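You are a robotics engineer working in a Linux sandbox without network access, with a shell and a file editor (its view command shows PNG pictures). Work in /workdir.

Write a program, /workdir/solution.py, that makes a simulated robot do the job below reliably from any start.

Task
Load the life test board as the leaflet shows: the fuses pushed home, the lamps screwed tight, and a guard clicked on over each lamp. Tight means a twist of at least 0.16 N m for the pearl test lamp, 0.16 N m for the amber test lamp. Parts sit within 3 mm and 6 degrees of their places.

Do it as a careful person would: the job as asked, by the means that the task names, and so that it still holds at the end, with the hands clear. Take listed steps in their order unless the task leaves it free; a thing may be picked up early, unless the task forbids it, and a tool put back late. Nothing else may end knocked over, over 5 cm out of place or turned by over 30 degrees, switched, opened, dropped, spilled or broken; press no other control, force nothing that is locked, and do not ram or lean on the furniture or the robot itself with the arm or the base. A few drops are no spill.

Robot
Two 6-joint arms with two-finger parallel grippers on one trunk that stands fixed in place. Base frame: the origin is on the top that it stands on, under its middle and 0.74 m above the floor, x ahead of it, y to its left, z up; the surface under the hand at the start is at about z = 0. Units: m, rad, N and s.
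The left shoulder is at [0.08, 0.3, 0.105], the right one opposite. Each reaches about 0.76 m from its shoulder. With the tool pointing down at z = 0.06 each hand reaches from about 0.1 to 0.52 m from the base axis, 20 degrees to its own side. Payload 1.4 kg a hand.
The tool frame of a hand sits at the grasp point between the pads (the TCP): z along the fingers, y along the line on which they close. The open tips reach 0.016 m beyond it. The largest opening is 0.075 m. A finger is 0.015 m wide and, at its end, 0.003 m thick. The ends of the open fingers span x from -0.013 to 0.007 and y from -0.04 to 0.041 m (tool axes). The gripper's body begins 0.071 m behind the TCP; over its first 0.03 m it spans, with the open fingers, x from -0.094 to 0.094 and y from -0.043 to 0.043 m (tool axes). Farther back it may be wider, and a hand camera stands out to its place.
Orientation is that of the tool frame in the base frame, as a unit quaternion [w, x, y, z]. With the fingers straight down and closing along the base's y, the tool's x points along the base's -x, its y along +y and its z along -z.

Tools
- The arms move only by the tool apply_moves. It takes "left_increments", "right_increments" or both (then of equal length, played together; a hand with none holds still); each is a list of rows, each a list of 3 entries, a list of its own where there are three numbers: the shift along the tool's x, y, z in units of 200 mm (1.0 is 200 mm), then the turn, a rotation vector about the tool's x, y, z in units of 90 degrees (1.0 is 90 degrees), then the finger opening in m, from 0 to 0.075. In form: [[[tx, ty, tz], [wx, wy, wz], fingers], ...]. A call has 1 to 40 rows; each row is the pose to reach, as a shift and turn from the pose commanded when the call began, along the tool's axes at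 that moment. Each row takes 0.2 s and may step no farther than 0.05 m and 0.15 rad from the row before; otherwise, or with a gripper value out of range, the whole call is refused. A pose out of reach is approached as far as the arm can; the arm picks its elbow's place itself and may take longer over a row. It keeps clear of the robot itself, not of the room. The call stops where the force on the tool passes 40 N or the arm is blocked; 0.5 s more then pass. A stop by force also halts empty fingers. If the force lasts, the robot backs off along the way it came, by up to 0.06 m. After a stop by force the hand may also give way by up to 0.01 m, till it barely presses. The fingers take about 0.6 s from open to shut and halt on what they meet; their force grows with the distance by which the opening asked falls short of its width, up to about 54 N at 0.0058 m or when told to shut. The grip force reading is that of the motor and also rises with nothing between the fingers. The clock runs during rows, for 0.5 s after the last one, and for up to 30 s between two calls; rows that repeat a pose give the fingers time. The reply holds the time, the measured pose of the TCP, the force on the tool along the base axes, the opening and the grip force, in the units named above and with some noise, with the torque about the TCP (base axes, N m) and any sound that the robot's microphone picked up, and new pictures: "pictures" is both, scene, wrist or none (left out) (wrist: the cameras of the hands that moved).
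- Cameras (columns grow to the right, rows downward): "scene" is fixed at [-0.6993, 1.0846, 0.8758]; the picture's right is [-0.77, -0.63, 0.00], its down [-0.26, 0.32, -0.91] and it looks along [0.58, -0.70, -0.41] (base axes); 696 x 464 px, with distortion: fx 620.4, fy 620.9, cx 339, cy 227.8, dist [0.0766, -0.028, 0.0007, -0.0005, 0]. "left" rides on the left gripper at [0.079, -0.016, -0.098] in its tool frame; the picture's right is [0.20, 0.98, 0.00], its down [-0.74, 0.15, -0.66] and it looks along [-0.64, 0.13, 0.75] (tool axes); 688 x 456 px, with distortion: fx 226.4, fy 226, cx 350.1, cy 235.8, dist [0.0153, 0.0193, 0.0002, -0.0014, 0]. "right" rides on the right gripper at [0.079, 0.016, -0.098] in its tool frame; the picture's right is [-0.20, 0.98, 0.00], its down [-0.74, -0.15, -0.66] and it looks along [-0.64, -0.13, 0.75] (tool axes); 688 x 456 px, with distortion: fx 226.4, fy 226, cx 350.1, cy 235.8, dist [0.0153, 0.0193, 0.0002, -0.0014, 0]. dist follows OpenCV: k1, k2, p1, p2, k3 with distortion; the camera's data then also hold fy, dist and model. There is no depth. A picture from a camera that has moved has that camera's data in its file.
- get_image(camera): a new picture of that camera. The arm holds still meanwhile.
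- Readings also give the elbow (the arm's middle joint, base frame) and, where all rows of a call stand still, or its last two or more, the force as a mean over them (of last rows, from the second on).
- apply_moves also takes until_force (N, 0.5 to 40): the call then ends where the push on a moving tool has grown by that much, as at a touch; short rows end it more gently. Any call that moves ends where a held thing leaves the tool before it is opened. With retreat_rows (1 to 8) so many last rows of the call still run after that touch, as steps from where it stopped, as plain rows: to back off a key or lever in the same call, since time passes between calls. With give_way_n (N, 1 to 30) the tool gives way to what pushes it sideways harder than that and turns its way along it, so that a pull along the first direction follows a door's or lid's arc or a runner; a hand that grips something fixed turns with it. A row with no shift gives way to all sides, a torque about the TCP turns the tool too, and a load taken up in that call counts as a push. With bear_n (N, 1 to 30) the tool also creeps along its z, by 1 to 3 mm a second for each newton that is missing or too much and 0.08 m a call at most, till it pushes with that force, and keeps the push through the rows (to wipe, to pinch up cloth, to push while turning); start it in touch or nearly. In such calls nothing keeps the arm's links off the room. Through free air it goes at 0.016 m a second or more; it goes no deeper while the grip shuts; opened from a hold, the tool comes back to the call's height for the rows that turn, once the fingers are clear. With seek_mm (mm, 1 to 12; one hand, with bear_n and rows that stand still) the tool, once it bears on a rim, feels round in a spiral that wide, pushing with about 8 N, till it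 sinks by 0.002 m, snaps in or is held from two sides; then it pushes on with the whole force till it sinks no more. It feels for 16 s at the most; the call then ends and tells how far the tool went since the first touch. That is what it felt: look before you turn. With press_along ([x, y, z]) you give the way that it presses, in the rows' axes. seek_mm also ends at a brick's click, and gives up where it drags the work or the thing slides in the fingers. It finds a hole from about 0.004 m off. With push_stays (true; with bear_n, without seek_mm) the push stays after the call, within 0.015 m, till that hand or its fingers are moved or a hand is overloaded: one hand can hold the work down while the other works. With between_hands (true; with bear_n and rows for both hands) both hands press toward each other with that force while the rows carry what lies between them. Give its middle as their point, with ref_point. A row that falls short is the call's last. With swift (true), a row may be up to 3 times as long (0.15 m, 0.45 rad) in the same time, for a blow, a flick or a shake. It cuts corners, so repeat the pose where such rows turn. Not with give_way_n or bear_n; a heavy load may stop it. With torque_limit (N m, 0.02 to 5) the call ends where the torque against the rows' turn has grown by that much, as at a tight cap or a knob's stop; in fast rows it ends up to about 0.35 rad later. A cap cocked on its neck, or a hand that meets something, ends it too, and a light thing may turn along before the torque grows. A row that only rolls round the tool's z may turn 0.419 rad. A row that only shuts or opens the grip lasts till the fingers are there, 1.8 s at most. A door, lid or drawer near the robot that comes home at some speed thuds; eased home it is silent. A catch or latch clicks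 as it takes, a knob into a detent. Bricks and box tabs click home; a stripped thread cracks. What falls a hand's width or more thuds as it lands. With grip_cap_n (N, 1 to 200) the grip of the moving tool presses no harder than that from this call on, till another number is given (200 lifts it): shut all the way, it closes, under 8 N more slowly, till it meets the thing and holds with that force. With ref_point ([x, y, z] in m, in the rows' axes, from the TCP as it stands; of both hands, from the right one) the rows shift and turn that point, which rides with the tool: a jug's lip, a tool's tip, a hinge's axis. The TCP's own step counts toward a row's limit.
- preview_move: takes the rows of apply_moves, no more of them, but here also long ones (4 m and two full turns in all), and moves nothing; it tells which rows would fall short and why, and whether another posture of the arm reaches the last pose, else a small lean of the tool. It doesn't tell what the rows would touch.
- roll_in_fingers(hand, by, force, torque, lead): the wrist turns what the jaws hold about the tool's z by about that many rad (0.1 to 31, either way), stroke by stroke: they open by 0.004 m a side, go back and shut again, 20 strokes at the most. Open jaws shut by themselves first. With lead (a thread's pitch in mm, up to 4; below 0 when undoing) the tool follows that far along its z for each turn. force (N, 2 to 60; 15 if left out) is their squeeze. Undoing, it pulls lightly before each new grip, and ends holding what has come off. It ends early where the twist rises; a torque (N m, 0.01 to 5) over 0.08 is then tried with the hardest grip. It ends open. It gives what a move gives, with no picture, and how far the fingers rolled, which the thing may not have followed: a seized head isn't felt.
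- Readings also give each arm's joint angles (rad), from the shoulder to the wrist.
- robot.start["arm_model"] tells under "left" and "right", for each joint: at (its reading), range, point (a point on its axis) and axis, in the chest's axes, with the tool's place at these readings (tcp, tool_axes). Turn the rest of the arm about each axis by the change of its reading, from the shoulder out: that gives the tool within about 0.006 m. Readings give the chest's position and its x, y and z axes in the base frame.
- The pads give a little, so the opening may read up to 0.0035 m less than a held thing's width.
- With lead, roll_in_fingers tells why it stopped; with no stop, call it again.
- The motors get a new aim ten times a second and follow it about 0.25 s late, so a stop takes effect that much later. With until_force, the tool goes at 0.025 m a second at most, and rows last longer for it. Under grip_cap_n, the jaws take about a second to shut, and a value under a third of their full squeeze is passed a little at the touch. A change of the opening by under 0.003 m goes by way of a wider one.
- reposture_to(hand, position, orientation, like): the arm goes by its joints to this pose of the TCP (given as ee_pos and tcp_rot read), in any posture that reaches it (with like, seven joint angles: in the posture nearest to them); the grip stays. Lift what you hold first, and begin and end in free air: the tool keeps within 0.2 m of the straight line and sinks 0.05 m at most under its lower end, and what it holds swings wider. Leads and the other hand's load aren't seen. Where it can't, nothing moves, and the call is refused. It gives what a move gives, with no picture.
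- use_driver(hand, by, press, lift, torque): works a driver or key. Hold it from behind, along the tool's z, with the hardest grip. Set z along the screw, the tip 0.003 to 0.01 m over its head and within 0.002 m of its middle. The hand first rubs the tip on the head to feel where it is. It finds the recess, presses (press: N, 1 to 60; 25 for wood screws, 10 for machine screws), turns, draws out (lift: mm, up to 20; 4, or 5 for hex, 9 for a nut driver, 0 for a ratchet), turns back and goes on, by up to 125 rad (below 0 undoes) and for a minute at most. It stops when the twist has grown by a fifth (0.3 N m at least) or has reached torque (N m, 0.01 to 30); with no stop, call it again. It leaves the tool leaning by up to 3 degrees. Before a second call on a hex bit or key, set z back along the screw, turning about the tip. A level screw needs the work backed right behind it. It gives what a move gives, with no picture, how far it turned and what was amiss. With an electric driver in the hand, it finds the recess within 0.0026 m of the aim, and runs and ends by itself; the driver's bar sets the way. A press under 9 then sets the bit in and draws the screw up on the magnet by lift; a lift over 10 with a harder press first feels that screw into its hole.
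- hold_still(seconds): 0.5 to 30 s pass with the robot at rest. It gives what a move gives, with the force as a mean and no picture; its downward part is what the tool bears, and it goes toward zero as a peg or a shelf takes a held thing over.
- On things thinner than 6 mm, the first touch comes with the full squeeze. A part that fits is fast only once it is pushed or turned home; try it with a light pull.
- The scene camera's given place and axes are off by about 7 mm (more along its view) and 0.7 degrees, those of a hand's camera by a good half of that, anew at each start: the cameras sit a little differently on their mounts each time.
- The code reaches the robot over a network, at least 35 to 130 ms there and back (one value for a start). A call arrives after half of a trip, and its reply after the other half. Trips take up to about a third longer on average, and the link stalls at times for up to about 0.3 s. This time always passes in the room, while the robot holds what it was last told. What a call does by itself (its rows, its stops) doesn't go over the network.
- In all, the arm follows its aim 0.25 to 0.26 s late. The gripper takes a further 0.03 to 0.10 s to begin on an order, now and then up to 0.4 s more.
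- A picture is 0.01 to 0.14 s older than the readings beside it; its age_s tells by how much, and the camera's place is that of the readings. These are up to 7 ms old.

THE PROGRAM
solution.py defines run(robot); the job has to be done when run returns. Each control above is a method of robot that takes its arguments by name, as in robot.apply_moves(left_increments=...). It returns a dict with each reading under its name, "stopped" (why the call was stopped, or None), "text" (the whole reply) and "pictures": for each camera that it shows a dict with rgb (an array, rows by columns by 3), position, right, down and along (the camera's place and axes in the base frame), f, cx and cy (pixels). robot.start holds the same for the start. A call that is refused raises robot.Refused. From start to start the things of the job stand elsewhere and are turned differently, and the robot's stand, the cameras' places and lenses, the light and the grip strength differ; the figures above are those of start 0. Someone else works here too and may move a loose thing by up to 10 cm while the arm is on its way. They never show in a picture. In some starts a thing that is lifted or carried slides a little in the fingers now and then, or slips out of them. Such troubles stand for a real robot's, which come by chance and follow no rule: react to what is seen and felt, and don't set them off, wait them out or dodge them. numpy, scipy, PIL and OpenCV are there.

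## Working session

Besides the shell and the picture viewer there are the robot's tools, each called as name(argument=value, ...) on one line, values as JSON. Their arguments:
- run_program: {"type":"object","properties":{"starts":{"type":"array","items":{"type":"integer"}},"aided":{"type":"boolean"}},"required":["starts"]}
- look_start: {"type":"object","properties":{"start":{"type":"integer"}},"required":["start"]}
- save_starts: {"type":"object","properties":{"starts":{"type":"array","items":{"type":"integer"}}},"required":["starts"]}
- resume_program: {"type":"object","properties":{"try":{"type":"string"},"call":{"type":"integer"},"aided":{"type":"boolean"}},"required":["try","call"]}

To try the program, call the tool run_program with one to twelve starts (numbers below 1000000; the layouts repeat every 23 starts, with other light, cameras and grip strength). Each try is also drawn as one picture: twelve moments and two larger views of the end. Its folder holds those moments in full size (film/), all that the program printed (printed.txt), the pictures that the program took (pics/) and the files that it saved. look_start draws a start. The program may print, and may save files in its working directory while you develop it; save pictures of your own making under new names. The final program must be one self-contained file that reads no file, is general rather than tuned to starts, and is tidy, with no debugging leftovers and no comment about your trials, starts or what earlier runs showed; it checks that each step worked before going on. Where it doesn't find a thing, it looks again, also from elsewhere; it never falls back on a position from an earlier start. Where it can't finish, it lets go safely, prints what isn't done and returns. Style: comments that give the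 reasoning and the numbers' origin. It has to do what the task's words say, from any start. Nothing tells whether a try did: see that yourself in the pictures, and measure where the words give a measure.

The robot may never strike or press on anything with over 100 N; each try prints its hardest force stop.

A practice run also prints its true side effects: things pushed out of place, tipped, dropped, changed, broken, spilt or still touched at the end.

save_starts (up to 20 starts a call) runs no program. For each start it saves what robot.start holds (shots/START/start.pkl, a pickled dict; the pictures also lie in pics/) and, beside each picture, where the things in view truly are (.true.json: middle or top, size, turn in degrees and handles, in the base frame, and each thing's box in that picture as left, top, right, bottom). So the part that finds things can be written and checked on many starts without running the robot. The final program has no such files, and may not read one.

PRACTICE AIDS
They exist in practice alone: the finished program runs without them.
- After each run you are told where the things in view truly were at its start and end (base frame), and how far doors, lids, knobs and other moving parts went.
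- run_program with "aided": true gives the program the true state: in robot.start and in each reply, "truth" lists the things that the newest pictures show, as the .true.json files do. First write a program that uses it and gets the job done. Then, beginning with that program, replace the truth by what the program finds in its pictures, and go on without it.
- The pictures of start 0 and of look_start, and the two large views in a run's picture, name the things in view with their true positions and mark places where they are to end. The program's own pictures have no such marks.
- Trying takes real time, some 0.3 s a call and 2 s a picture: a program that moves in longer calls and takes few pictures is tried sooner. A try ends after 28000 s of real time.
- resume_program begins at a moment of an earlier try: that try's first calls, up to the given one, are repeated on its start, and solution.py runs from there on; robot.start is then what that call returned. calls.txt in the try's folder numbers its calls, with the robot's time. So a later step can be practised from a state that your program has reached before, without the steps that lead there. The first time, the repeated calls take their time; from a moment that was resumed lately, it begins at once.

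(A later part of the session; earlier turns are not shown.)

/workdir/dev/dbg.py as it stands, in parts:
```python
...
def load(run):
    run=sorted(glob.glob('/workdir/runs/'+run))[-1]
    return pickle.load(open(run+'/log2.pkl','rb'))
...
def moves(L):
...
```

run_program(starts=[2,3,5,6,8,9], aided=true)

```text
start 2: the program ran to its end; ended at 381 s after 215 calls; force stops 0; side effects: none; picture: runs/014_start2/film.png
truly, at the start (base frame, m): red fuse middle [0.189, 0.377, 0.023], turned -89.0 degrees; blue fuse middle [0.191, 0.281, 0.023], turned -89.0 degrees; red fuse middle [0.19, 0.329, 0.023], turned -89.0 degrees; red fuse middle [0.191, 0.233, 0.023], turned -89.0 degrees; blue fuse middle [0.188, 0.425, 0.023], turned -89.0 degrees; pearl test lamp middle [0.351, -0.083, 0.049], turned -84.0 degrees; amber test lamp middle [0.269, -0.016, 0.049], turned -84.0 degrees; pearl test lamp middle [0.422, -0.037, 0.049], turned -84.0 degrees; amber test lamp middle [0.343, -0.007, 0.049], turned -84.0 degrees; wire guard middle [0.098, 0.671, 0.057], turned -78.0 degrees; wire guard middle [0.144, 0.557, 0.057], turned -73.0 degrees; wire guard middle [0.252, 0.687, 0.057], turned -125.0 degrees; wire guard middle [0.227, 0.582, 0.057], turned -89.0 degrees; wire guard middle [0.421, 0.56, 0.057], turned -128.0 degrees; leaflet middle [0.582, 0.377, 0.133], turned -92.0 degrees; fuse holding strip middle [0.19, 0.329, 0.009], turned -89.0 degrees
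truly, at the end (base frame, m): red fuse middle [0.189, 0.377, 0.023], turned -89.0 degrees; blue fuse middle [0.191, 0.281, 0.023], turned -89.0 degrees; red fuse middle [0.19, 0.329, 0.023], turned -89.0 degrees; red fuse middle [0.191, 0.233, 0.023], turned -89.0 degrees; blue fuse middle [0.188, 0.425, 0.023], turned -89.0 degrees; pearl test lamp middle [0.351, -0.083, 0.049], turned -84.0 degrees; amber test lamp middle [0.269, -0.016, 0.049], turned -84.0 degrees; pearl test lamp middle [0.422, -0.037, 0.049], turned -84.0 degrees; pearl test lamp middle [0.324, 0.22, 0.067], turned 129.0 degrees; amber test lamp middle [0.343, -0.007, 0.049], turned -84.0 degrees; wire guard middle [0.098, 0.664, 0.057], turned -78.0 degrees; wire guard middle [0.143, 0.55, 0.057], turned -64.0 degrees; wire guard middle [0.254, 0.791, 0.028], turned 141.0 degrees; wire guard middle [0.249, 0.675, 0.028], turned 115.0 degrees; wire guard middle [0.359, 0.612, 0.057], turned -115.0 degrees; fuse holding strip middle [0.19, 0.329, 0.009], turned -89.0 degrees

start 3: the program ran to its end; ended at 448 s after 245 calls; force stops 0; side effects: none; picture: runs/014_start3/film.png
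truly, at the start (base frame, m): red fuse middle [0.15, -0.074, 0.023], turned -74.0 degrees; blue fuse middle [0.176, -0.166, 0.023], turned -74.0 degrees; red fuse middle [0.163, -0.12, 0.023], turned -74.0 degrees; red fuse middle [0.189, -0.213, 0.023], turned -74.0 degrees; blue fuse middle [0.137, -0.028, 0.023], turned -74.0 degrees; pearl test lamp middle [0.395, -0.582, 0.049], turned -56.0 degrees; amber test lamp middle [0.29, -0.562, 0.049], turned -56.0 degrees; pearl test lamp middle [0.435, -0.508, 0.049], turned -56.0 degrees; pearl test lamp middle [0.333, -0.624, 0.049], turned -56.0 degrees; amber test lamp middle [0.352, -0.519, 0.049], turned -56.0 degrees; wire guard middle [0.115, 0.094, 0.057], turned -82.0 degrees; wire guard middle [0.225, 0.055, 0.057], turned -89.0 degrees; wire guard middle [0.227, 0.202, 0.057], turned -65.0 degrees; wire guard middle [0.428, 0.018, 0.057], turned -94.0 degrees; wire guard middle [0.417, 0.108, 0.057], turned -81.0 degrees; small parts crate middle [0.62, 0.28, 0.045], turned -91.0 degrees
truly, at the end (base frame, m): red fuse middle [0.15, -0.074, 0.023], turned -74.0 degrees; blue fuse middle [0.176, -0.166, 0.023], turned -74.0 degrees; red fuse middle [0.163, -0.12, 0.023], turned -74.0 degrees; red fuse middle [0.189, -0.213, 0.023], turned -74.0 degrees; blue fuse middle [0.137, -0.028, 0.023], turned -70.0 degrees; pearl test lamp middle [0.395, -0.582, 0.049], turned -56.0 degrees; amber test lamp middle [0.29, -0.562, 0.049], turned -56.0 degrees; pearl test lamp middle [0.324, -0.28, 0.067], turned 157.0 degrees; pearl test lamp middle [0.333, -0.624, 0.049], turned -56.0 degrees; amber test lamp middle [0.352, -0.519, 0.049], turned -56.0 degrees; wire guard middle [0.122, 0.031, 0.04],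 turned -130.0 degrees; wire guard middle [0.248, 0.042, 0.057], turned -139.0 degrees; wire guard middle [0.251, 0.239, 0.057], turned 120.0 degrees; wire guard middle [0.418, 0.027, 0.057], turned -79.0 degrees; wire guard middle [0.409, 0.112, 0.057], turned -78.0 degrees; fuse holding strip middle [0.163, -0.12, 0.009], turned -74.0 degrees

start 5: the program ran to its end; ended at 361 s after 203 calls; force stops 0; side effects: none; picture: runs/014_start5/film.png
truly, at the start (base frame, m): red fuse middle [0.193, 0.015, 0.023], turned -89.0 degrees; blue fuse middle [0.195, -0.081, 0.023], turned -89.0 degrees; red fuse middle [0.194, -0.033, 0.023], turned -89.0 degrees; red fuse middle [0.196, -0.129, 0.023], turned -89.0 degrees; blue fuse middle [0.192, 0.063, 0.023], turned -89.0 degrees; pearl test lamp middle [0.356, -0.386, 0.049], turned -96.0 degrees; amber test lamp middle [0.289, -0.303, 0.049], turned -96.0 degrees; pearl test lamp middle [0.435, -0.355, 0.049], turned -96.0 degrees; pearl test lamp middle [0.282, -0.378, 0.049], turned -96.0 degrees; amber test lamp middle [0.364, -0.31, 0.049], turned -96.0 degrees; wire guard middle [0.135, 0.14, 0.057], turned -109.0 degrees; wire guard middle [0.39, 0.405, 0.057], turned -91.0 degrees; wire guard middle [0.202, 0.241, 0.057], turned -66.0 degrees; wire guard middle [0.372, 0.295, 0.057], turned -83.0 degrees; lamp holding block middle [0.36, -0.348, 0.012], turned -96.0 degrees; leaflet middle [0.579, 0.099, 0.133], turned -98.0 degrees
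truly, at the end (base frame, m): red fuse middle [0.193, 0.015, 0.023], turned -89.0 degrees; blue fuse middle [0.195, -0.081, 0.023], turned -89.0 degrees; red fuse middle [0.194, -0.033, 0.023], turned -89.0 degrees; red fuse middle [0.196, -0.129, 0.023], turned -89.0 degrees; blue fuse middle [0.192, 0.063, 0.023], turned -89.0 degrees; pearl test lamp middle [0.324, -0.08, 0.067], turned -173.0 degrees; amber test lamp middle [0.289, -0.303, 0.049], turned -96.0 degrees; pearl test lamp middle [0.435, -0.355, 0.049], turned -96.0 degrees; pearl test lamp middle [0.282, -0.378, 0.049], turned -96.0 degrees; amber test lamp middle [0.364, -0.31, 0.049], turned -96.0 degrees; wire guard middle [0.11, 0.414, 0.057], turned -118.0 degrees; wire guard middle [0.107, 0.154, 0.057], turned -122.0 degrees; wire guard middle [0.269, 0.433, 0.028], turned 145.0 degrees; wire guard middle [0.199, 0.241, 0.057], turned -66.0 degrees; wire guard middle [0.359, 0.295, 0.057], turned -95.0 degrees; fuse holding strip middle [0.194, -0.033, 0.009], turned -89.0 degrees

start 6: the program ran to its end; ended at 2 s after 3 calls; force stops 0; side effects: none; picture: runs/014_start6/film.png
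truly, at the start (base frame, m): red fuse middle [0.166, 0.115, 0.023], turned -91.0 degrees; blue fuse middle [0.164, 0.019, 0.023], turned -91.0 degrees; red fuse middle [0.165, 0.067, 0.023], turned -91.0 degrees; red fuse middle [0.163, -0.029, 0.023], turned -91.0 degrees; blue fuse middle [0.167, 0.163, 0.023], turned -91.0 degrees; pearl test lamp middle [0.268, -0.243, 0.049], turned -76.0 degrees; amber test lamp middle [0.177, -0.187, 0.049], turned -76.0 degrees; pearl test lamp middle [0.332, -0.188, 0.049], turned -76.0 degrees; amber test lamp middle [0.25, -0.169, 0.049], turned -76.0 degrees; wire guard middle [0.111, 0.441, 0.057], turned -65.0 degrees; wire guard middle [0.175, 0.334, 0.057], turned -78.0 degrees; wire guard middle [0.281, 0.532, 0.057], turned -68.0 degrees; wire guard middle [0.295, 0.42, 0.057], turned -111.0 degrees; wire guard middle [0.433, 0.491, 0.057], turned -108.0 degrees; lamp holding block middle [0.259, -0.206, 0.012], turned -76.0 degrees; leaflet middle [0.489, 0.21, 0.133], turned -89.0 degrees
truly, at the end (base frame, m): red fuse middle [0.166, 0.115, 0.023], turned -91.0 degrees; blue fuse middle [0.164, 0.019, 0.023], turned -91.0 degrees; red fuse middle [0.165, 0.067, 0.023], turned -91.0 degrees; red fuse middle [0.163, -0.029, 0.023], turned -91.0 degrees; blue fuse middle [0.167, 0.163, 0.023], turned -91.0 degrees; pearl test lamp middle [0.268, -0.243, 0.049], turned -76.0 degrees; amber test lamp middle [0.177, -0.187, 0.049], turned -76.0 degrees; pearl test lamp middle [0.332, -0.188, 0.049], turned -76.0 degrees; amber test lamp middle [0.25, -0.169, 0.049], turned -76.0 degrees; wire guard middle [0.111, 0.441, 0.057], turned -65.0 degrees; wire guard middle [0.175, 0.334, 0.057], turned -78.0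 degrees; wire guard middle [0.281, 0.532, 0.057], turned -68.0 degrees; wire guard middle [0.295, 0.42, 0.057], turned -111.0 degrees; wire guard middle [0.433, 0.491, 0.057], turned -108.0 degrees; lamp holding block middle [0.259, -0.206, 0.012], turned -76.0 degrees; leaflet middle [0.489, 0.21, 0.133], turned -89.0 degrees
2, **options)
  File "solution.py", line 970, in send
    reply = self.call("apply_moves", **{self.hand + "_increments": rows}, **options)
  File "solution.py", line 901, in call
    reply = getattr(self.robot, control)(**arguments)
  File "solution.py", line 1807, in f
    r=getattr(s._r,n)(**kw); _LOG.append((n,kw,_small(r))); _T[0]=r.get('time_s',_T[0])
           ~~~~~~~~~~~~^^
Refused: 0.0751 is not a number from 0 to 0.075

start 8: the program ran to its end; ended at 273 s after 155 calls; force stops 0; side effects: none; picture: runs/014_start8/film.png
truly, at the start (base frame, m): red fuse middle [0.18, -0.064, 0.023], turned -91.0 degrees; blue fuse middle [0.178, -0.16, 0.023], turned -91.0 degrees; red fuse middle [0.179, -0.112, 0.023], turned -91.0 degrees; red fuse middle [0.177, -0.208, 0.023], turned -91.0 degrees; blue fuse middle [0.181, -0.016, 0.023], turned -91.0 degrees; pearl test lamp middle [0.319, -0.555, 0.049], turned -90.0 degrees; amber test lamp middle [0.243, -0.479, 0.049], turned -90.0 degrees; pearl test lamp middle [0.394, -0.516, 0.049], turned -90.0 degrees; pearl test lamp middle [0.244, -0.555, 0.049], turned -90.0 degrees; amber test lamp middle [0.318, -0.479, 0.049], turned -90.0 degrees; wire guard middle [0.106, 0.158, 0.057], turned -74.0 degrees; wire guard middle [0.14, 0.069, 0.057], turned -83.0 degrees; wire guard middle [0.309, 0.064, 0.057], turned -92.0 degrees; wire guard middle [0.444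, 0.134, 0.057], turned -122.0 degrees; lamp holding block middle [0.319, -0.517, 0.012], turned -90.0 degrees; small parts crate middle [0.62, 0.28, 0.045], turned -91.0 degrees
truly, at the end (base frame, m): red fuse middle [0.18, -0.064, 0.023], turned -91.0 degrees; blue fuse middle [0.178, -0.16, 0.023], turned -91.0 degrees; red fuse middle [0.179, -0.112, 0.023], turned -91.0 degrees; red fuse middle [0.177, -0.208, 0.023], turned -91.0 degrees; blue fuse middle [0.181, -0.016, 0.023], turned -91.0 degrees; pearl test lamp middle [0.319, -0.555, 0.049], turned -90.0 degrees; amber test lamp middle [0.243, -0.479, 0.049], turned -90.0 degrees; pearl test lamp middle [0.394, -0.516, 0.049], turned -90.0 degrees; pearl test lamp middle [0.244, -0.555, 0.049], turned -90.0 degrees; amber test lamp middle [0.318, -0.479, 0.049], turned -90.0 degrees; wire guard middle [0.104, 0.164, 0.057], turned -75.0 degrees; wire guard middle [0.137, 0.073, 0.057], turned -87.0 degrees; wire guard middle [0.354, 0.142, 0.028], turned -117.0 degrees; wire guard middle [0.303, 0.069, 0.057], turned -88.0 degrees; wire guard middle [0.439, 0.134, 0.057], turned -136.0 degrees; lamp holding block middle [0.319, -0.517, 0.012], turned -90.0 degrees
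Traceback (most recent call last):
  File "solution.py", line 1818, in run
    try: _run(_Rec(robot))
         ~~~~^^^^^^^^^^^^^
  File "solution.py", line 1770, in run
    job.pick(arm,lamp,grasp); job.place(arm,spot)
    ~~~~~~~~^^^^^^^^^^^^^^^^
  File "solution.py", line 1597, in pick
    self.approach(arm, part, grasp)
    ~~~~~~~~~~~~~^^^^^^^^^^^^^^^^^^
  File "solution.py", line 1582, in approach
    raise Mishap(f"the {part} is not where it was")
<run_path>.Mishap: the pearl lamp is not where it was

start 9: the program ran to its end; ended at 179 s after 106 calls; force stops 1, the hardest at 46 N; side effects: none; picture: runs/014_start9/film.png
truly, at the start (base frame, m): red fuse middle [0.16, -0.089, 0.023], turned -93.0 degrees; blue fuse middle [0.156, -0.185, 0.023], turned -93.0 degrees; red fuse middle [0.158, -0.137, 0.023], turned -93.0 degrees; red fuse middle [0.153, -0.233, 0.023], turned -93.0 degrees; blue fuse middle [0.163, -0.041, 0.023], turned -93.0 degrees; pearl test lamp middle [0.198, -0.559, 0.049], turned -114.0 degrees; amber test lamp middle [0.161, -0.459, 0.049], turned -114.0 degrees; pearl test lamp middle [0.282, -0.555, 0.049], turned -114.0 degrees; pearl test lamp middle [0.13, -0.528, 0.049], turned -114.0 degrees; amber test lamp middle [0.23, -0.489, 0.049], turned -114.0 degrees; wire guard middle [0.117, 0.13, 0.057], turned -55.0 degrees; wire guard middle [0.161, 0.036, 0.057], turned -93.0 degrees; wire guard middle [0.252, 0.208, 0.057], turned -84.0 degrees; wire guard middle [0.245, 0.093, 0.057], turned -78.0 degrees; wire guard middle [0.463, 0.139, 0.057], turned -83.0 degrees; leaflet middle [0.523, -0.15, 0.133], turned -87.0 degrees
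truly, at the end (base frame, m): red fuse middle [0.16, -0.089, 0.023], turned -93.0 degrees; blue fuse middle [0.156, -0.185, 0.023], turned -93.0 degrees; red fuse middle [0.158, -0.137, 0.023], turned -93.0 degrees; red fuse middle [0.153, -0.233, 0.023], turned -93.0 degrees; blue fuse middle [0.163, -0.041, 0.023], turned -93.0 degrees; pearl test lamp middle [0.198, -0.559, 0.049], turned -114.0 degrees; amber test lamp middle [0.161, -0.459, 0.049], turned -114.0 degrees; pearl test lamp middle [0.282, -0.555, 0.049], turned -114.0 degrees; pearl test lamp middle [0.13, -0.528, 0.049], turned -114.0 degrees; amber test lamp middle [0.23, -0.489, 0.049], turned -114.0 degrees; wire guard middle [0.121, 0.142, 0.057], turned -43.0 degrees; wire guard middle [0.161, 0.036, 0.057], turned -93.0 degrees; wire guard middle [0.26, 0.229, 0.057], turned -89.0 degrees; wire guard middle [0.235, 0.107, 0.057], turned -86.0 degrees; wire guard middle [0.463, 0.14, 0.057], turned -83.0 degrees; lamp holding block middle [0.214, -0.524, 0.012], turned -114.0 degrees
solution.py", line 1658, in withdraw
    arm.follow(self.bench.space(arm).way_out(arm.tool)[1:], pace=0.015)
    ~~~~~~~~~~^^^^^^^^^^^^^^^^^^^^^^^^^^^^^^^^^^^^^^^^^^^^^^^^^^^^^^^^^
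  File "solution.py", line 997, in follow
    reply = self.send(aims[1:] + aims[-1:] * 2, **options)
  File "solution.py", line 975, in send
    raise Mishap(f"the {self.hand} arm was stopped: {reply['stopped']}")
<run_path>.Mishap: the left arm was stopped: stopped in row 5 (left hand): the force on the tool passed its limit at 46 N (the readings are from after the stop); the commanded pose is now the measured one
```

```bash
cd /workdir; grep -h "TRIAL" runs/014_*/trace.txt | cut -d' ' -f3- | sort -k5,5n -k10,10n | cut -c1-150; grep "MISHAP\|left the tool\|heard" runs/014_*/trace.txt | cut -c10-170; grep -h "SEE\|twist\|stroke\|back\|lowered\|pressed" runs/014_start[23]/trace.txt | cut -c1-150
```

```text
TRIAL z 0.1035 F 15 nip (-0.001, 0.013) tilt 10 | off 5.8 0.8 open 26.3 16.7 16.7 true tilt 9 10 [-0.6  0.1  0.7] 2.6
TRIAL z 0.1080 F 15 nip (0.0015, 0.013) tilt 18 | off -0.9 -0.5 open 28.8 17.0 17.0 true tilt 0 0 [-1.1  0.  -1.6] -0.2
TRIAL z 0.1035 F 15 nip (-0.001, 0.013) tilt 24 | off -4.8 -8.2 open 29.8 23.0 23.1 true tilt 2 10 [-1.6  0.1  0.4] 12.8
TRIAL z 0.1035 F 15 nip (0.0015, 0.01) tilt 24 | off -4.3 -6.7 open 32.3 22.7 23.0 true tilt 4 5 [-0.1 -0.3 -0.3] 1.5
TRIAL z 0.1055 F 15 nip (-0.001, 0.01) tilt 24 | off -0.7 -0.6 open 29.1 22.4 22.4 true tilt 1 0 [-0.7 -0.1 -1.7] -0.8
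TRIAL z 0.1055 F 15 nip (0.0015, 0.013) tilt 24 | off 0.4 -0.7 open 29.1 17.0 17.0 true tilt 0 0 [ 0.1  0.  -0.4] -0.7
TRIAL z 0.1035 F 15 nip (-0.001, 0.01) tilt 30 | off -0.3 -0.3 open 28.5 22.3 22.6 true tilt 1 0 [-0.4 -0.1 -0.9] -0.2
TRIAL z 0.1055 F 15 nip (-0.001, 0.01) tilt 30 | off -0.5 0.2 open 28.6 22.3 22.3 true tilt 5 6 [-0.7 -0.  -1.3] 1.8
TRIAL z 0.1055 F 15 nip (-0.001, 0.013) tilt 30 | off -0.9 -2.1 open 29.5 0.0 0.0 true tilt 0 0 [0. 0. 0.] 0.0
TRIAL z 0.1080 F 15 nip (0.0015, 0.01) tilt 30 | off -6.9 -6.9 open 26.6 22.6 22.6 true tilt 2 11 [-1.7 -0.1  1. ] 13.9
TRIAL z 0.1035 F 15 nip (0.0015, 0.01) tilt 36 | off -69.9 -30.1 open 13.7 0.0 0.0 true tilt 0 0 [0. 0. 0.] 0.0
TRIAL z 0.1055 F 15 nip (-0.001, 0.01) tilt 36 | off -4.4 -6.8 open 26.2 22.6 22.6 true tilt 2 7 [-1.   0.1  0.8] 9.9
TRIAL z 0.1080 F 15 nip (0.0015, 0.01) tilt 36 | off -0.8 -0.3 open 29.4 17.0 17.0 true tilt 0 0 [-0.6  0.1 -0.8] 0.4
TRIAL z 0.1035 F 15 nip (-0.001, 0.013) tilt 42 | off 0.2 0.2 open 26.4 22.3 22.3 true tilt 5 5 [-1.  -0.2 -1.6] 0.2
TRIAL z 0.1035 F 15 nip (0.0015, 0.01) tilt 42 | off -1.7 -1.9 open 26.2 22.7 22.4 true tilt 2 0 [-2.6  0.7  4.6] 1.4
TRIAL z 0.1035 F 25 nip (-0.001, 0.01) tilt 24 | off 0.3 -1.1 open 23.4 22.1 22.1 true tilt 1 0 [-0.7  0.2  0.8] -0.5
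TRIAL z 0.1055 F 25 nip (-0.001, 0.01) tilt 24 | off -6.3 -1.7 open 22.6 14.6 14.6 true tilt 1 0 [0. 0. 0.] 0.0
TRIAL z 0.1055 F 25 nip (-0.001, 0.013) tilt 24 | off -1.5 -2.6 open 19.7 0.0 0.0 true tilt 7 10 [0. 0. 0.] 0.0
TRIAL z 0.1080 F 25 nip (-0.001, 0.01) tilt 24 | off -2.5 1.2 open 17.0 16.7 16.7 true tilt 0 0 [-0.1 -0.1 -0. ] -0.3
TRIAL z 0.1080 F 25 nip (-0.001, 0.013) tilt 24 | off -6.1 -5.9 open 22.1 22.1 22.1 true tilt 1 0 [-0.2 -0.1 -0.2] -0.2
TRIAL z 0.1080 F 25 nip (0.0015, 0.01) tilt 24 | off -0.3 0.1 open 23.9 16.7 16.7 true tilt 1 0 [-0.1  0.   0.3] 0.0
TRIAL z 0.1035 F 25 nip (-0.001, 0.01) tilt 30 | off 0.9 0.7 open 22.6 22.0 22.0 true tilt 1 0 [-0.1 -0.  -0.3] -0.3
TRIAL z 0.1055 F 25 nip (-0.001, 0.013) tilt 30 | off -7.6 -5.2 open 14.8 0.0 0.0 true tilt 0 0 [0. 0. 0.] 0.0
TRIAL z 0.1080 F 25 nip (0.0015, 0.013) tilt 30 | off -1.1 -2.0 open 23.7 17.0 17.0 true tilt 1 0 [ 0. -0. -0.] -0.4
TRIAL z 0.1080 F 25 nip (0.0015, 0.013) tilt 30 | off 0.5 -1.1 open 18.9 16.7 16.7 true tilt 1 1 [-0.  -0.1 -0.2] -0.1
TRIAL z 0.1055 F 25 nip (0.0015, 0.013) tilt 36 | off -6.1 0.5 open 20.2 14.7 14.7 true tilt 6 7 [ 0.1 -0.1 -0.1] 0.2
TRIAL z 0.1080 F 25 nip (-0.001, 0.01) tilt 36 | off -0.2 -1.5 open 18.9 0.0 0.0 true tilt 0 0 [0. 0. 0.] 0.0
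TRIAL z 0.1055 F 40 nip (-0.001, 0.01) tilt 24 | off 0.4 -0.0 open 8.8 0.0 0.0 true tilt 78 78 [0. 0. 0.] 0.0
TRIAL z 0.1055 F 40 nip (-0.001, 0.013) tilt 24 | off -23.4 -15.4 open 19.8 19.8 19.8 true tilt 6 4 [ 0.1 -0.1 -0.2] -0.3
TRIAL z 0.1055 F 40 nip (0.0015, 0.013) tilt 30 | off -24.4 4.0 open 3.1 0.0 0.0 true tilt 0 0 [0. 0. 0.] 0.0
TRIAL z 0.1080 F 40 nip (0.0015, 0.01) tilt 30 | off 0.3 -1.1 open 16.3 16.3 16.3 true tilt 1 1 [ 0.  -0.  -0.2] -0.1
TRIAL z 0.1035 F 40 nip (0.0015, 0.013) tilt 42 | off -13.3 1.5 open 9.5 0.0 0.0 true tilt 0 0 [0. 0. 0.] 0.0
TRIAL z 0.1055 F 40 nip (-0.001, 0.01) tilt 42 | off -1.3 -4.0 open 22.6 22.6 22.6 true tilt 3 2 [-0.1 -0.   0.1] 1.5
TRIAL z 0.1055 F 40 nip (-0.001, 0.013) tilt 42 | off -0.9 -0.1 open 5.8 0.0 0.0 true tilt 94 94 [0. 0. 0.] 0.0
TRIAL z 0.1080 F 40 nip (0.0015, 0.01) tilt 42 | off 0.8 -0.0 open 16.7 16.7 16.7 true tilt 1 1 [-0.1 -0.1  0.3] 0.4
start2/trace.txt:[70 128s] MISHAP the guard is not where it was
start2/trace.txt:[131 220s] MISHAP the guard is not where it was
start3/trace.txt:[103 188s] MISHAP the guard is not where it was
start5/trace.txt:[92 152s] MISHAP the guard is not where it was
start5/trace.txt:[111 186s] MISHAP the guard is not where it was
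start5/trace.txt:[129 214s] MISHAP the guard is not where it was
start5/trace.txt:[131 218s] MISHAP the guard is not where it was
start8/trace.txt:[60 115s] MISHAP the guard is not between the fingers
start8/trace.txt:[93 166s] MISHAP the guard is not where it was
start9/trace.txt:[78 138s] MISHAP the guard is not between the fingers
start9/trace.txt:[83 148s] MISHAP the guard is not between the fingers
start9/trace.txt:[104 177s] MISHAP the guard is not between the fingers
start9/trace.txt:    note('MISHAP',m); arm.held=None; job.recover()
[160 273s]    lowered [-0.9  0.4  0.6] [0.1 0.4 0. ] [-0.4 -1.2  4.4]
[161 275s]    pressed [-0.9  0.2  0.5] [0.1 0.4 0. ] [-1.9  0.4  7.5] 0
[172 298s] stroke 4.2824596427331425 [-38. -30.   4.]
[173 298s] SEE stroke [0.324, 0.22, 0.074] 64.0 0 -140.4 0.0474
[175 308s] back [-2. -2. -5.] -14.6
[177 317s] stroke 4.2760513320884 [-44. -38.   5.]
[178 317s] SEE stroke [0.324, 0.22, 0.072] 179.0 0 -140.0 0.0474
[180 326s] back [-2.  0. -1.] -10.7
[183 337s] stroke 4.276010749442683 [-62. -54.   6.]
[184 337s] SEE stroke [0.324, 0.22, 0.069] -65.0 0 -140.0 0.0474
[186 346s] back [-4.  1. -5.] -14.6
[189 354s] stroke 2.8177691863236047 [ 2. -5. -8.]
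[190 354s] SEE stroke [0.324, 0.22, 0.067] 133.0 0 -56.4 0.0474
[192 357s] twist 25 -56.7 [ 4. -5. 10.] 25.0
[193 358s] twist 25 -56.9 [ 17. -25.  29.] 51.6
[194 359s] twist 25 -57.9 [ 41. -64.  32.] 65.0
[195 360s] twist 25 -59.3 [ 34. -68.  29.] 72.8
[196 362s] twist 25 -61.2 [ 33. -68.  36.] 69.8
[197 362s] SEE 25 [0.324, 0.22, 0.067] 129.0 0 -61.2 0.0474
[199 364s] twist 35 -61.2 [ 10. -28.  12.] 31.0
[200 365s] twist 35 -61.3 [ 17. -37.  31.] 57.0
[201 367s] twist 35 -61.3 [ 24. -50.  62.] 86.9
[202 368s] twist 35 -61.6 [ 29. -42.  81.] 113.7
[203 369s] twist 35 -62.8 [ 17. -29.  97.] 122.2
[204 369s] SEE 35 [0.324, 0.22, 0.067] 129.0 0 -62.8 0.0471
[206 372s] twist 54 -62.7 [ 0. -9. 18.] 33.2
[207 373s] twist 54 -62.7 [ 17. -20.  43.] 62.6
[208 374s] twist 54 -62.8 [ 15. -27.  61.] 91.1
[209 375s] twist 54 -62.8 [ 20. -36.  98.] 119.7
[210 376s] twist 54 -62.9 [ 25. -37. 125.] 146.2
[211 376s] SEE 54 [0.324, 0.22, 0.067] 129.0 0 -62.9 0.0471
[214 379s] SEE end [0.324, 0.22, 0.067] 129.0 0 -62.6 0.0679
[185 329s]    lowered [0.9 1.6 0.3] [ 0.5 -0.  -0.2] [1.5 1.8 3.2]
[186 331s]    pressed [0.9 1.5 0.3] [ 0.5 -0.  -0.2] [0.6 0.8 3.6] 0
[199 358s] stroke 4.155187750046011 [-10. -23.   6.]
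[200 358s] SEE stroke [0.324, -0.28, 0.074] 99.0 0 -118.1 0.0473
[202 367s] back [-5.  4.  1.] -10.8
[205 378s] stroke 4.153268366885644 [-3.  2.  7.]
[206 378s] SEE stroke [0.324, -0.28, 0.072] -138.0 0 -118.0 0.0473
[208 388s] back [-1.  1.  0.] -12.6
[211 398s] stroke 4.153228315596895 [0. 5. 5.]
[212 398s] SEE stroke [0.324, -0.28, 0.069] -14.0 0 -118.0 0.0473
[214 408s] back [-3.  1.  1.] -14.8
[219 420s] stroke 3.261053761019686 [-7. 23. 23.]
[220 420s] SEE stroke [0.324, -0.28, 0.067] 160.0 0 -66.8 0.0473
[222 423s] twist 25 -67.0 [-1. 14. 17.] 27.8
[223 424s] twist 25 -67.5 [ 4. -8. 33.] 50.1
[224 425s] twist 25 -68.8 [ 22. -64.  29.] 56.6
[225 426s] twist 25 -69.9 [ 21. -47.  48.] 67.9
[226 428s] twist 25 -70.3 [ 10. -23.  69.] 91.5
[227 428s] SEE 25 [0.324, -0.28, 0.067] 157.0 0 -70.3 0.0473
[229 430s] twist 35 -70.1 [ 4. -9. 23.] 30.9
[230 432s] twist 35 -70.2 [  5. -11.  53.] 59.5
[231 433s] twist 35 -70.3 [ 3. -3. 71.] 87.0
[232 434s] twist 35 -71.0 [  7. -15.  91.] 105.4
[233 436s] twist 35 -72.3 [  8. -18.  89.] 112.5
[234 436s] SEE 35 [0.324, -0.28, 0.067] 157.0 0 -72.3 0.0472
[236 438s] twist 54 -72.2 [ 5. -7. 26.] 29.2
[237 439s] twist 54 -72.3 [  8. -10.  50.] 57.8
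[238 441s] twist 54 -72.4 [ 9. -6. 77.] 86.9
[239 442s] twist 54 -72.6 [ 7. -2. 97.] 114.3
[240 443s] twist 54 -72.7 [ 12. -27. 128.] 141.0
[241 443s] SEE 54 [0.324, -0.28, 0.067] 157.0 0 -72.7 0.047
[244 446s] SEE end [0.324, -0.28, 0.067] 157.0 0 -72.3 0.068
```

```bash
cd /workdir; for k in "off -69.9" "off -23.4" "off -24.4" "off -4.8" "off -6.9" "off 5.8"; do grep -B14 -- "$k" runs/014_*/trace.txt | grep -v "board\|hold\|slid" | cut -c10-200 | sed 's/trace.txt//'; echo; done
```

```text
start5/-[97 163s]    locate guard 53 0.62 [-0.2  1.6  0.8] [-0.  0.  0.] TRUE [0.199, 0.241, 0.057] err [-1.1  0.4  1. ] tilt 0/0.1 yaw 24/1.6
start5/-[97 163s]       settle [-22.1  29.  -48.7] [-0.6 25.4  7.9] [-235.1 -386.1   -7.5 -125.1   -8.5  -99.1]
start5/-[98 165s]       settle [-15.7  17.7 -27. ] [-5.6 19.8  8.1] [-211.5 -387.5  -23.  -117.6   12.8  -66.3]
start5/-[99 166s]       settle [-18.   18.3 -28.4] [-6.2 22.8  7.7] [-206.8 -369.   -34.7 -107.    18.3  -60.7]
start5/-[102 172s]    <apply_moves> {'the left forearm leant on something, up to 11 N': ''}
start5/-[104 173s]    <apply_moves> {'left hand out of reach, approached as far as the arm can': "row 1 (row 1: the arm would meet the robot's body; short by 0.005 m and 0.035 rad)",
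start5/-[105 177s]    <apply_moves> {'the left forearm leant on something, up to 21 N': ''}
start5/:[106 177s] TRIAL z 0.1035 F 15 nip (0.0015, 0.01) tilt 36 | off -69.9 -30.1 open 13.7 0.0 0.0 true tilt 0 0 [0. 0. 0.] 0.0

start9/-[39 80s] TRIAL z 0.1035 F 15 nip (-0.001, 0.013) tilt 42 | off 0.2 0.2 open 26.4 22.3 22.3 true tilt 5 5 [-1.  -0.2 -1.6] 0.2
start9/-[44 88s]    locate guard 63 0.73 [-0.  0.  0.] [-0.1 -0.   0. ] TRUE [0.245, 0.093, 0.057] err [ 0.5 -0.5  0. ] tilt 0/0.1 yaw 12/-0.8
start9/-[46 92s]    locate guard 62 0.73 [-0.1 -0.6  0.6] [ 0.1  0.1 -0. ] TRUE [0.245, 0.092, 0.057] err [0.3 0.1 0.6] tilt 0/0.1 yaw 12/-0.8
start9/-[46 92s]       settle [ -5.2  20.  -21.8] [5.3 1.9 0.2] [ -1.2 -12.6 -38.  -34.   50.1   1.4]
start9/-[47 94s]       settle [ -5.2  16.4 -18.9] [4.4 1.8 0.8] [ -9.3 -30.6 -73.8 -24.8  46.7 -12.7]
start9/-[48 95s]       settle [ -4.8  14.8 -18. ] [4.  1.7 0.8] [-11.4 -32.6 -74.4 -26.6  45.1 -11.4]
start9/:[55 105s] TRIAL z 0.1055 F 40 nip (-0.001, 0.013) tilt 24 | off -23.4 -15.4 open 19.8 19.8 19.8 true tilt 6 4 [ 0.1 -0.1 -0.2] -0.3

start9/-[86 152s]    locate guard 56 0.65 [-0.   0.3  0.4] [-0.3  0.3  0. ] TRUE [0.121, 0.142, 0.057] err [-0.3 -0.7  1.3] tilt 0/0.4 yaw 47/-0.8
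start9/-[87 156s]    <apply_moves> {'left hand out of reach, approached as far as the arm can': "row 8 (row 8: the arm would meet the robot's body; short by 0.009 m and 0.0 rad)"}
start9/-[88 156s]    locate guard 56 0.65 [-0.4 -0.8  0.2] [-0.2  0.4  0. ] TRUE [0.121, 0.142, 0.057] err [-0.9 -1.4  1.5] tilt 0/0.5 yaw 47/-0.8
start9/-[88 156s]       settle [-0.9 17.1  0.7] [3.5 0.5 1.1] [ -28.5   -6.7   18.4 -107.    11.7  -26.7]
start9/-[89 158s]       settle [-3.  13.7 -4.5] [4.8 2.7 0.6] [-26.2 -15.8   3.3 -82.2  32.9 -10.9]
start9/-[90 159s]       settle [-4.1 11.9 -3.5] [ 3.9  2.5 -1.8] [-18.6 -33.4  -6.  -82.1  33.   -8.2]
start9/-[96 167s]    <apply_moves> {'left hand out of reach, approached as far as the arm can': "row 1 (row 1: the arm would meet the robot's body; short by 0.004 m and 0.017 rad)"}
start9/:[97 167s] TRIAL z 0.1055 F 40 nip (0.0015, 0.013) tilt 30 | off -24.4 4.0 open 3.1 0.0 0.0 true tilt 0 0 [0. 0. 0.] 0.0

start5/-[58 104s]    <apply_moves> {'left hand out of reach, approached as far as the arm can': 'row 6 (row 6: joint 4 at its end (1 is at the shoulder); short by 0.009 m and 0.017 r
start5/-[60 107s]    locate guard 69 0.8 [-0.2 -0.   0.2] [ 0.  -0.2 -0. ] TRUE [0.372, 0.295, 0.057] err [-0.6  0.8  1.2] tilt 0/0.2 yaw 7/1.6
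start5/-[62 110s]    locate guard 71 0.83 [-0.2 -0.2  0.5] [ 0.2 -0.3 -0. ] TRUE [0.372, 0.295, 0.057] err [-0.6  0.7  1.7] tilt 0/0.4 yaw 7/1.6
start5/-[62 110s]       settle [-12.2   4.  -12.8] [2.1 3.9 0. ] [ 20.7 -10.7  -4.5 -55.9  40.    8.7]
start5/-[63 112s]       settle [ -7.9   3.5 -10.9] [2.  2.9 0.3] [ 15.7 -34.8 -40.1 -32.6  33.7  -8.5]
start5/-[64 114s]       settle [-3.3  2.6 -9.9] [1.9 1.7 0.3] [ 14.9 -48.7 -29.7 -30.8  34.2  -2.7]
start5/:[71 123s] TRIAL z 0.1035 F 15 nip (-0.001, 0.013) tilt 24 | off -4.8 -8.2 open 29.8 23.0 23.1 true tilt 2 10 [-1.6  0.1  0.4] 12.8

start3/-[149 265s] TRIAL z 0.1080 F 25 nip (-0.001, 0.013) tilt 24 | off -6.1 -5.9 open 22.1 22.1 22.1 true tilt 1 0 [-0.2 -0.1 -0.2] -0.2
start3/-[154 272s]    locate guard 67 0.78 [-0.3  0.1  0.2] [ 0.  -0.4 -0. ] TRUE [0.422, 0.025, 0.057] err [0.2 0.3 1. ] tilt 0/0.4 yaw -7/-3.8
start3/-[156 275s]    locate guard 65 0.76 [-0.5  0.9  0.9] [ 0.  -0.5 -0. ] TRUE [0.422, 0.025, 0.057] err [-0.2  1.3  1.9] tilt 0/0.5 yaw -7/-3.8
start3/-[156 275s]       settle [ -5.4   3.9 -14.8] [1.  1.5 0.2] [  4.9   0.2 -46.4   1.6   7.7  15.2]
start3/-[157 277s]       settle [-0.3  0.4 -3.5] [-0.7 -0.8  0.2] [  3.3 -42.4 -43.3  -4.1   1.9  13.5]
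start3/-[158 279s]       settle [ 0.4 -0.1 -3.4] [-0.8 -0.9  0.1] [  2.7 -44.2 -38.4  -4.   -1.7  -4.8]
start3/:[165 291s] TRIAL z 0.1080 F 15 nip (0.0015, 0.01) tilt 30 | off -6.9 -6.9 open 26.6 22.6 22.6 true tilt 2 11 [-1.7 -0.1  1. ] 13.9

start5/-[71 123s] TRIAL z 0.1035 F 15 nip (-0.001, 0.013) tilt 24 | off -4.8 -8.2 open 29.8 23.0 23.1 true tilt 2 10 [-1.6  0.1  0.4] 12.8
start5/-[76 131s]    locate guard 67 0.78 [ 0. -0. -0.] [-0.2 -0.2 -0. ] TRUE [0.148, 0.389, 0.057] err [ 1.2 -1.5 -0. ] tilt 0/0.2 yaw -20/1.6
start5/-[78 134s]    locate guard 68 0.79 [-1.8  1.2  0.8] [ 0.2 -0.1  0. ] TRUE [0.148, 0.389, 0.057] err [-0.8 -0.   0.8] tilt 0/0.2 yaw -20/1.6
start5/-[78 134s]       settle [-6.8  4.1  2.5] [3.2 2.9 0.6] [ 41.6  -9.6  21.9 -46.5  93.4  38.2]
start5/-[79 135s]       settle [-7.1  4.6  1.3] [2.8 3.9 0.3] [ 32.    4.8  11.7 -35.4  69.7  24. ]
start5/-[80 137s]       settle [-6.5  4.2  1.1] [2.7 4.  0.2] [ 29.8  -2.8   5.2 -37.7  69.7  19.6]
start5/:[87 145s] TRIAL z 0.1035 F 15 nip (-0.001, 0.013) tilt 10 | off 5.8 0.8 open 26.3 16.7 16.7 true tilt 9 10 [-0.6  0.1  0.7] 2.6
```

```bash
cd /workdir; cat > dev/t_short.py <<'E'
exec(open('/workdir/dev/dbg.py').read())
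np.set_printoptions(precision=2)
for run in sorted(r.split('/')[-1] for a in sys.argv[1:] for r in glob.glob('/workdir/runs/'+a)):
    L,N=load(run); M={m['n']:m for m in moves(L)}; c=0
    for n,(name,kw,r) in enumerate(L):
        ks=[k for k in r if 'out of reach' in k or 'leant' in k]
        if ks and c<3:
            c+=1; m=M.get(n); print(run,n,[(k[:24],r[k][:150]) for k in ks]); 
            if m: print('     q0',m['q0'],'a1',m['a1'],'q1',m['q1'],'tcp',r[m['h']+'_ee_pos'])
print(m['chain'].low,m['chain'].high,m['chain'].foot,m['chain'].shoulder,m['chain'].lengths,m['chain'].wrist*1e3)
E
OMP_NUM_THREADS=1 python3 dev/t_short.py '01[234]_*'; sed -n '/^\[26 /,/^\[47 /p' runs/014_start9/trace.txt | grep -v NEW | cut -c1-200
```

```text
014_start3 49 [('left hand out of reach, ', "row 4 (row 4: the arm would meet the robot's body; short by 0.007 m and 0.035 rad)")]
     q0 [-0.41 -0.64  2.09  1.21  0.2   0.31] a1 [-0.41 -0.65  2.11  1.2   0.19  0.3 ] q1 [-0.41 -0.64  2.1   1.21  0.2   0.31] tcp [0.2214, 0.2084, 0.1131]
014_start5 38 [('left hand out of reach, ', "row 3 (row 3: the arm would meet the robot's body; short by 0.003 m and 0.017 rad)")]
     q0 [-0.31 -0.64  2.06  1.4   0.15  0.44] a1 [-0.31 -0.66  2.08  1.38  0.16  0.43] q1 [-0.31 -0.65  2.07  1.4   0.16  0.44] tcp [0.2002, 0.2475, 0.1129]
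014_start5 45 [('left hand out of reach, ', "row 7 (row 7: the arm would meet the robot's body; short by 0.004 m and 0.0 rad)")]
     q0 [-0.62 -0.75  1.97  1.6   0.48  0.85] a1 [-0.84 -0.73  2.16  1.26  0.37  0.62] q1 [-0.83 -0.73  2.14  1.32  0.41  0.64] tcp [0.1337, 0.1582, 0.1095]
014_start5 53 [('left hand out of reach, ', "row 5 (row 5: the arm would meet the robot's body; short by 0.006 m and 0.017 rad)")]
     q0 [-0.81 -0.7   2.08  1.4   0.41  0.65] a1 [-0.83 -0.74  2.16  1.3   0.39  0.63] q1 [-0.81 -0.72  2.12  1.39  0.41  0.65] tcp [0.1279, 0.1658, 0.1132]
014_start9 38 [('left hand out of reach, ', "row 5 (row 5: the arm would meet the robot's body; short by 0.004 m and 0.017 rad)")]
     q0 [-0.79 -0.76  2.18  1.31  0.64  0.91] a1 [-0.78 -0.77  2.2   1.29  0.65  0.91] q1 [-0.78 -0.76  2.19  1.31  0.63  0.91] tcp [0.1191, 0.1422, 0.1117]
014_start9 87 [('left hand out of reach, ', "row 8 (row 8: the arm would meet the robot's body; short by 0.009 m and 0.0 rad)")]
     q0 [-1.   -0.71  1.9   1.55  0.27  0.5 ] a1 [-1.03 -0.73  2.1   1.29  0.27  0.47] q1 [-1.   -0.73  2.09  1.4   0.26  0.49] tcp [0.1182, 0.1657, 0.1184]
014_start9 96 [('left hand out of reach, ', "row 1 (row 1: the arm would meet the robot's body; short by 0.004 m and 0.017 rad)")]
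     q0 [-0.97 -0.67  2.06  1.52  0.31  0.56] a1 [-0.98 -0.7   2.08  1.42  0.34  0.54] q1 [-0.96 -0.67  2.07  1.52  0.31  0.56] tcp [0.1067, 0.1839, 0.1137]
[-3.02 -1.54  0.4  -1.3  -1.54 -2.06] [2.58 2.06 2.81 1.78 1.54 2.06] [0.06 0.3  0.  ] [0.02 0.1 ] [0.26 0.25 0.07] [ -43.99   -0.05 -166.3 ]
[26 43s]    fingers right 69 0.91 [-1.5  2.8 -0.9]
[26 43s]    fingers right 71 0.93 [-0.1 -0.   0.1]
[26 43s]    fingers right 74 0.97 [-0.   0.  -0.1]
[26 43s]    fingers right 72 0.95 [-0.   0.  -0.1]
[26 43s]    board right (504, 0.96) [2.1 5.  0.9] [ 0.6 -0.9  4.9]
[26 43s]    board right (154, 0.94) [-7.2 -4.2  1.5] [-0.2 -0.6 -0.1]
[26 43s]    board right (352, 0.94) [1.  0.  0.5] [ 0.1 -0.3 -0.1]
[26 43s]    board right (362, 0.95) [ 0.7 -0.6  1. ] [-0.  -0.   0.1]
[26 43s]    board right (187, 0.94) [-0.7  0.7  0.4] [-0.2  0.2 -0.1]
[29 67s]    board left (376, 0.69) [ 0.4 -0.8  0.4] [ 0.  -0.6  0.3]
[29 67s]    locate guard 56 0.65 [-0.   0.1  0.1] [0.2 0.2 0.1] TRUE [0.117, 0.13, 0.057] err [-0.1 -2.   0.2] tilt 0/0.3 yaw 35/-0.8
[31 71s]    board left (365, 0.67) [-0.   0.3 -0.2] [0.1 0.  0.1]
[31 71s]    locate guard 58 0.67 [0.  1.2 0.9] [-0.1  0.3  0.1] TRUE [0.117, 0.13, 0.057] err [-0.1 -1.   1.1] tilt 0/0.3 yaw 35/-0.8
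[31 71s]       settle [ 0.1 -1.7  1.3] [-0.1  0.1 -0.3] [ -8.9 -13.8  23.1 -20.1 -15.2 -17.1]
[32 72s]       settle [ 0.9 -1.3  1.3] [-0.  -0.2  0.1] [ -3.8 -13.7  19.9  -9.9  -9.4  -9.5]
[33 74s]       settle [-1.  -0.1  0.1] [-0.1 -0.1  0.1] [ 1.2 -5.6 16.8 -7.2 -5.5  0.5]
[36 77s]    board left (378, 0.69) [-0.9 -0.8  0.8] [-0.2 -0.2 -0.3]
[36 77s]    slid? 58 0.7 37.9 | 60 0.72 43.3
[36 77s]    hold guard 58 0.7 [-0.6 -0.1 -0.2] [-0.1  3.7  0.1] TRUE [0.116, 0.132, 0.071] err [ 1.  -0.8  1.6] tilt 5/3.8 yaw 29/-0.6
[38 80s]    <apply_moves> {'left hand out of reach, approached as far as the arm can': "row 5 (row 5: the arm would meet the robot's body; short by 0.004 m and 0.017 rad)"}
[39 80s]    board left (358, 0.65) [ 1.6 -0.2  1.7] [-0.6 -0.5  0.2]
[39 80s]    slid? 56 0.7 33.1 | 54 0.68 36.5
[39 80s]    hold guard 56 0.7 [-1.6 -0.3 -1.8] [ 0.8  4.  -0.4] TRUE [0.118, 0.134, 0.059] err [0.7 0.3 0.7] tilt 5/3.9 yaw 29/-1.1
[39 80s] TRIAL z 0.1035 F 15 nip (-0.001, 0.013) tilt 42 | off 0.2 0.2 open 26.4 22.3 22.3 true tilt 5 5 [-1.  -0.2 -1.6] 0.2
[44 88s]    board left (382, 0.85) [-0.7 -0.5  0.1] [ 0.1  0.2 -0.2]
[44 88s]    locate guard 63 0.73 [-0.  0.  0.] [-0.1 -0.   0. ] TRUE [0.245, 0.093, 0.057] err [ 0.5 -0.5  0. ] tilt 0/0.1 yaw 12/-0.8
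[46 92s]    board left (300, 0.79) [-0.5  0.  -0.1] [-0.  0. -0.]
[46 92s]    locate guard 62 0.73 [-0.1 -0.6  0.6] [ 0.1  0.1 -0. ] TRUE [0.245, 0.092, 0.057] err [0.3 0.1 0.6] tilt 0/0.1 yaw 12/-0.8
[46 92s]       settle [ -5.2  20.  -21.8] [5.3 1.9 0.2] [ -1.2 -12.6 -38.  -34.   50.1   1.4]
[47 94s]       settle [ -5.2  16.4 -18.9] [4.4 1.8 0.8] [ -9.3 -30.6 -73.8 -24.8  46.7 -12.7]
```

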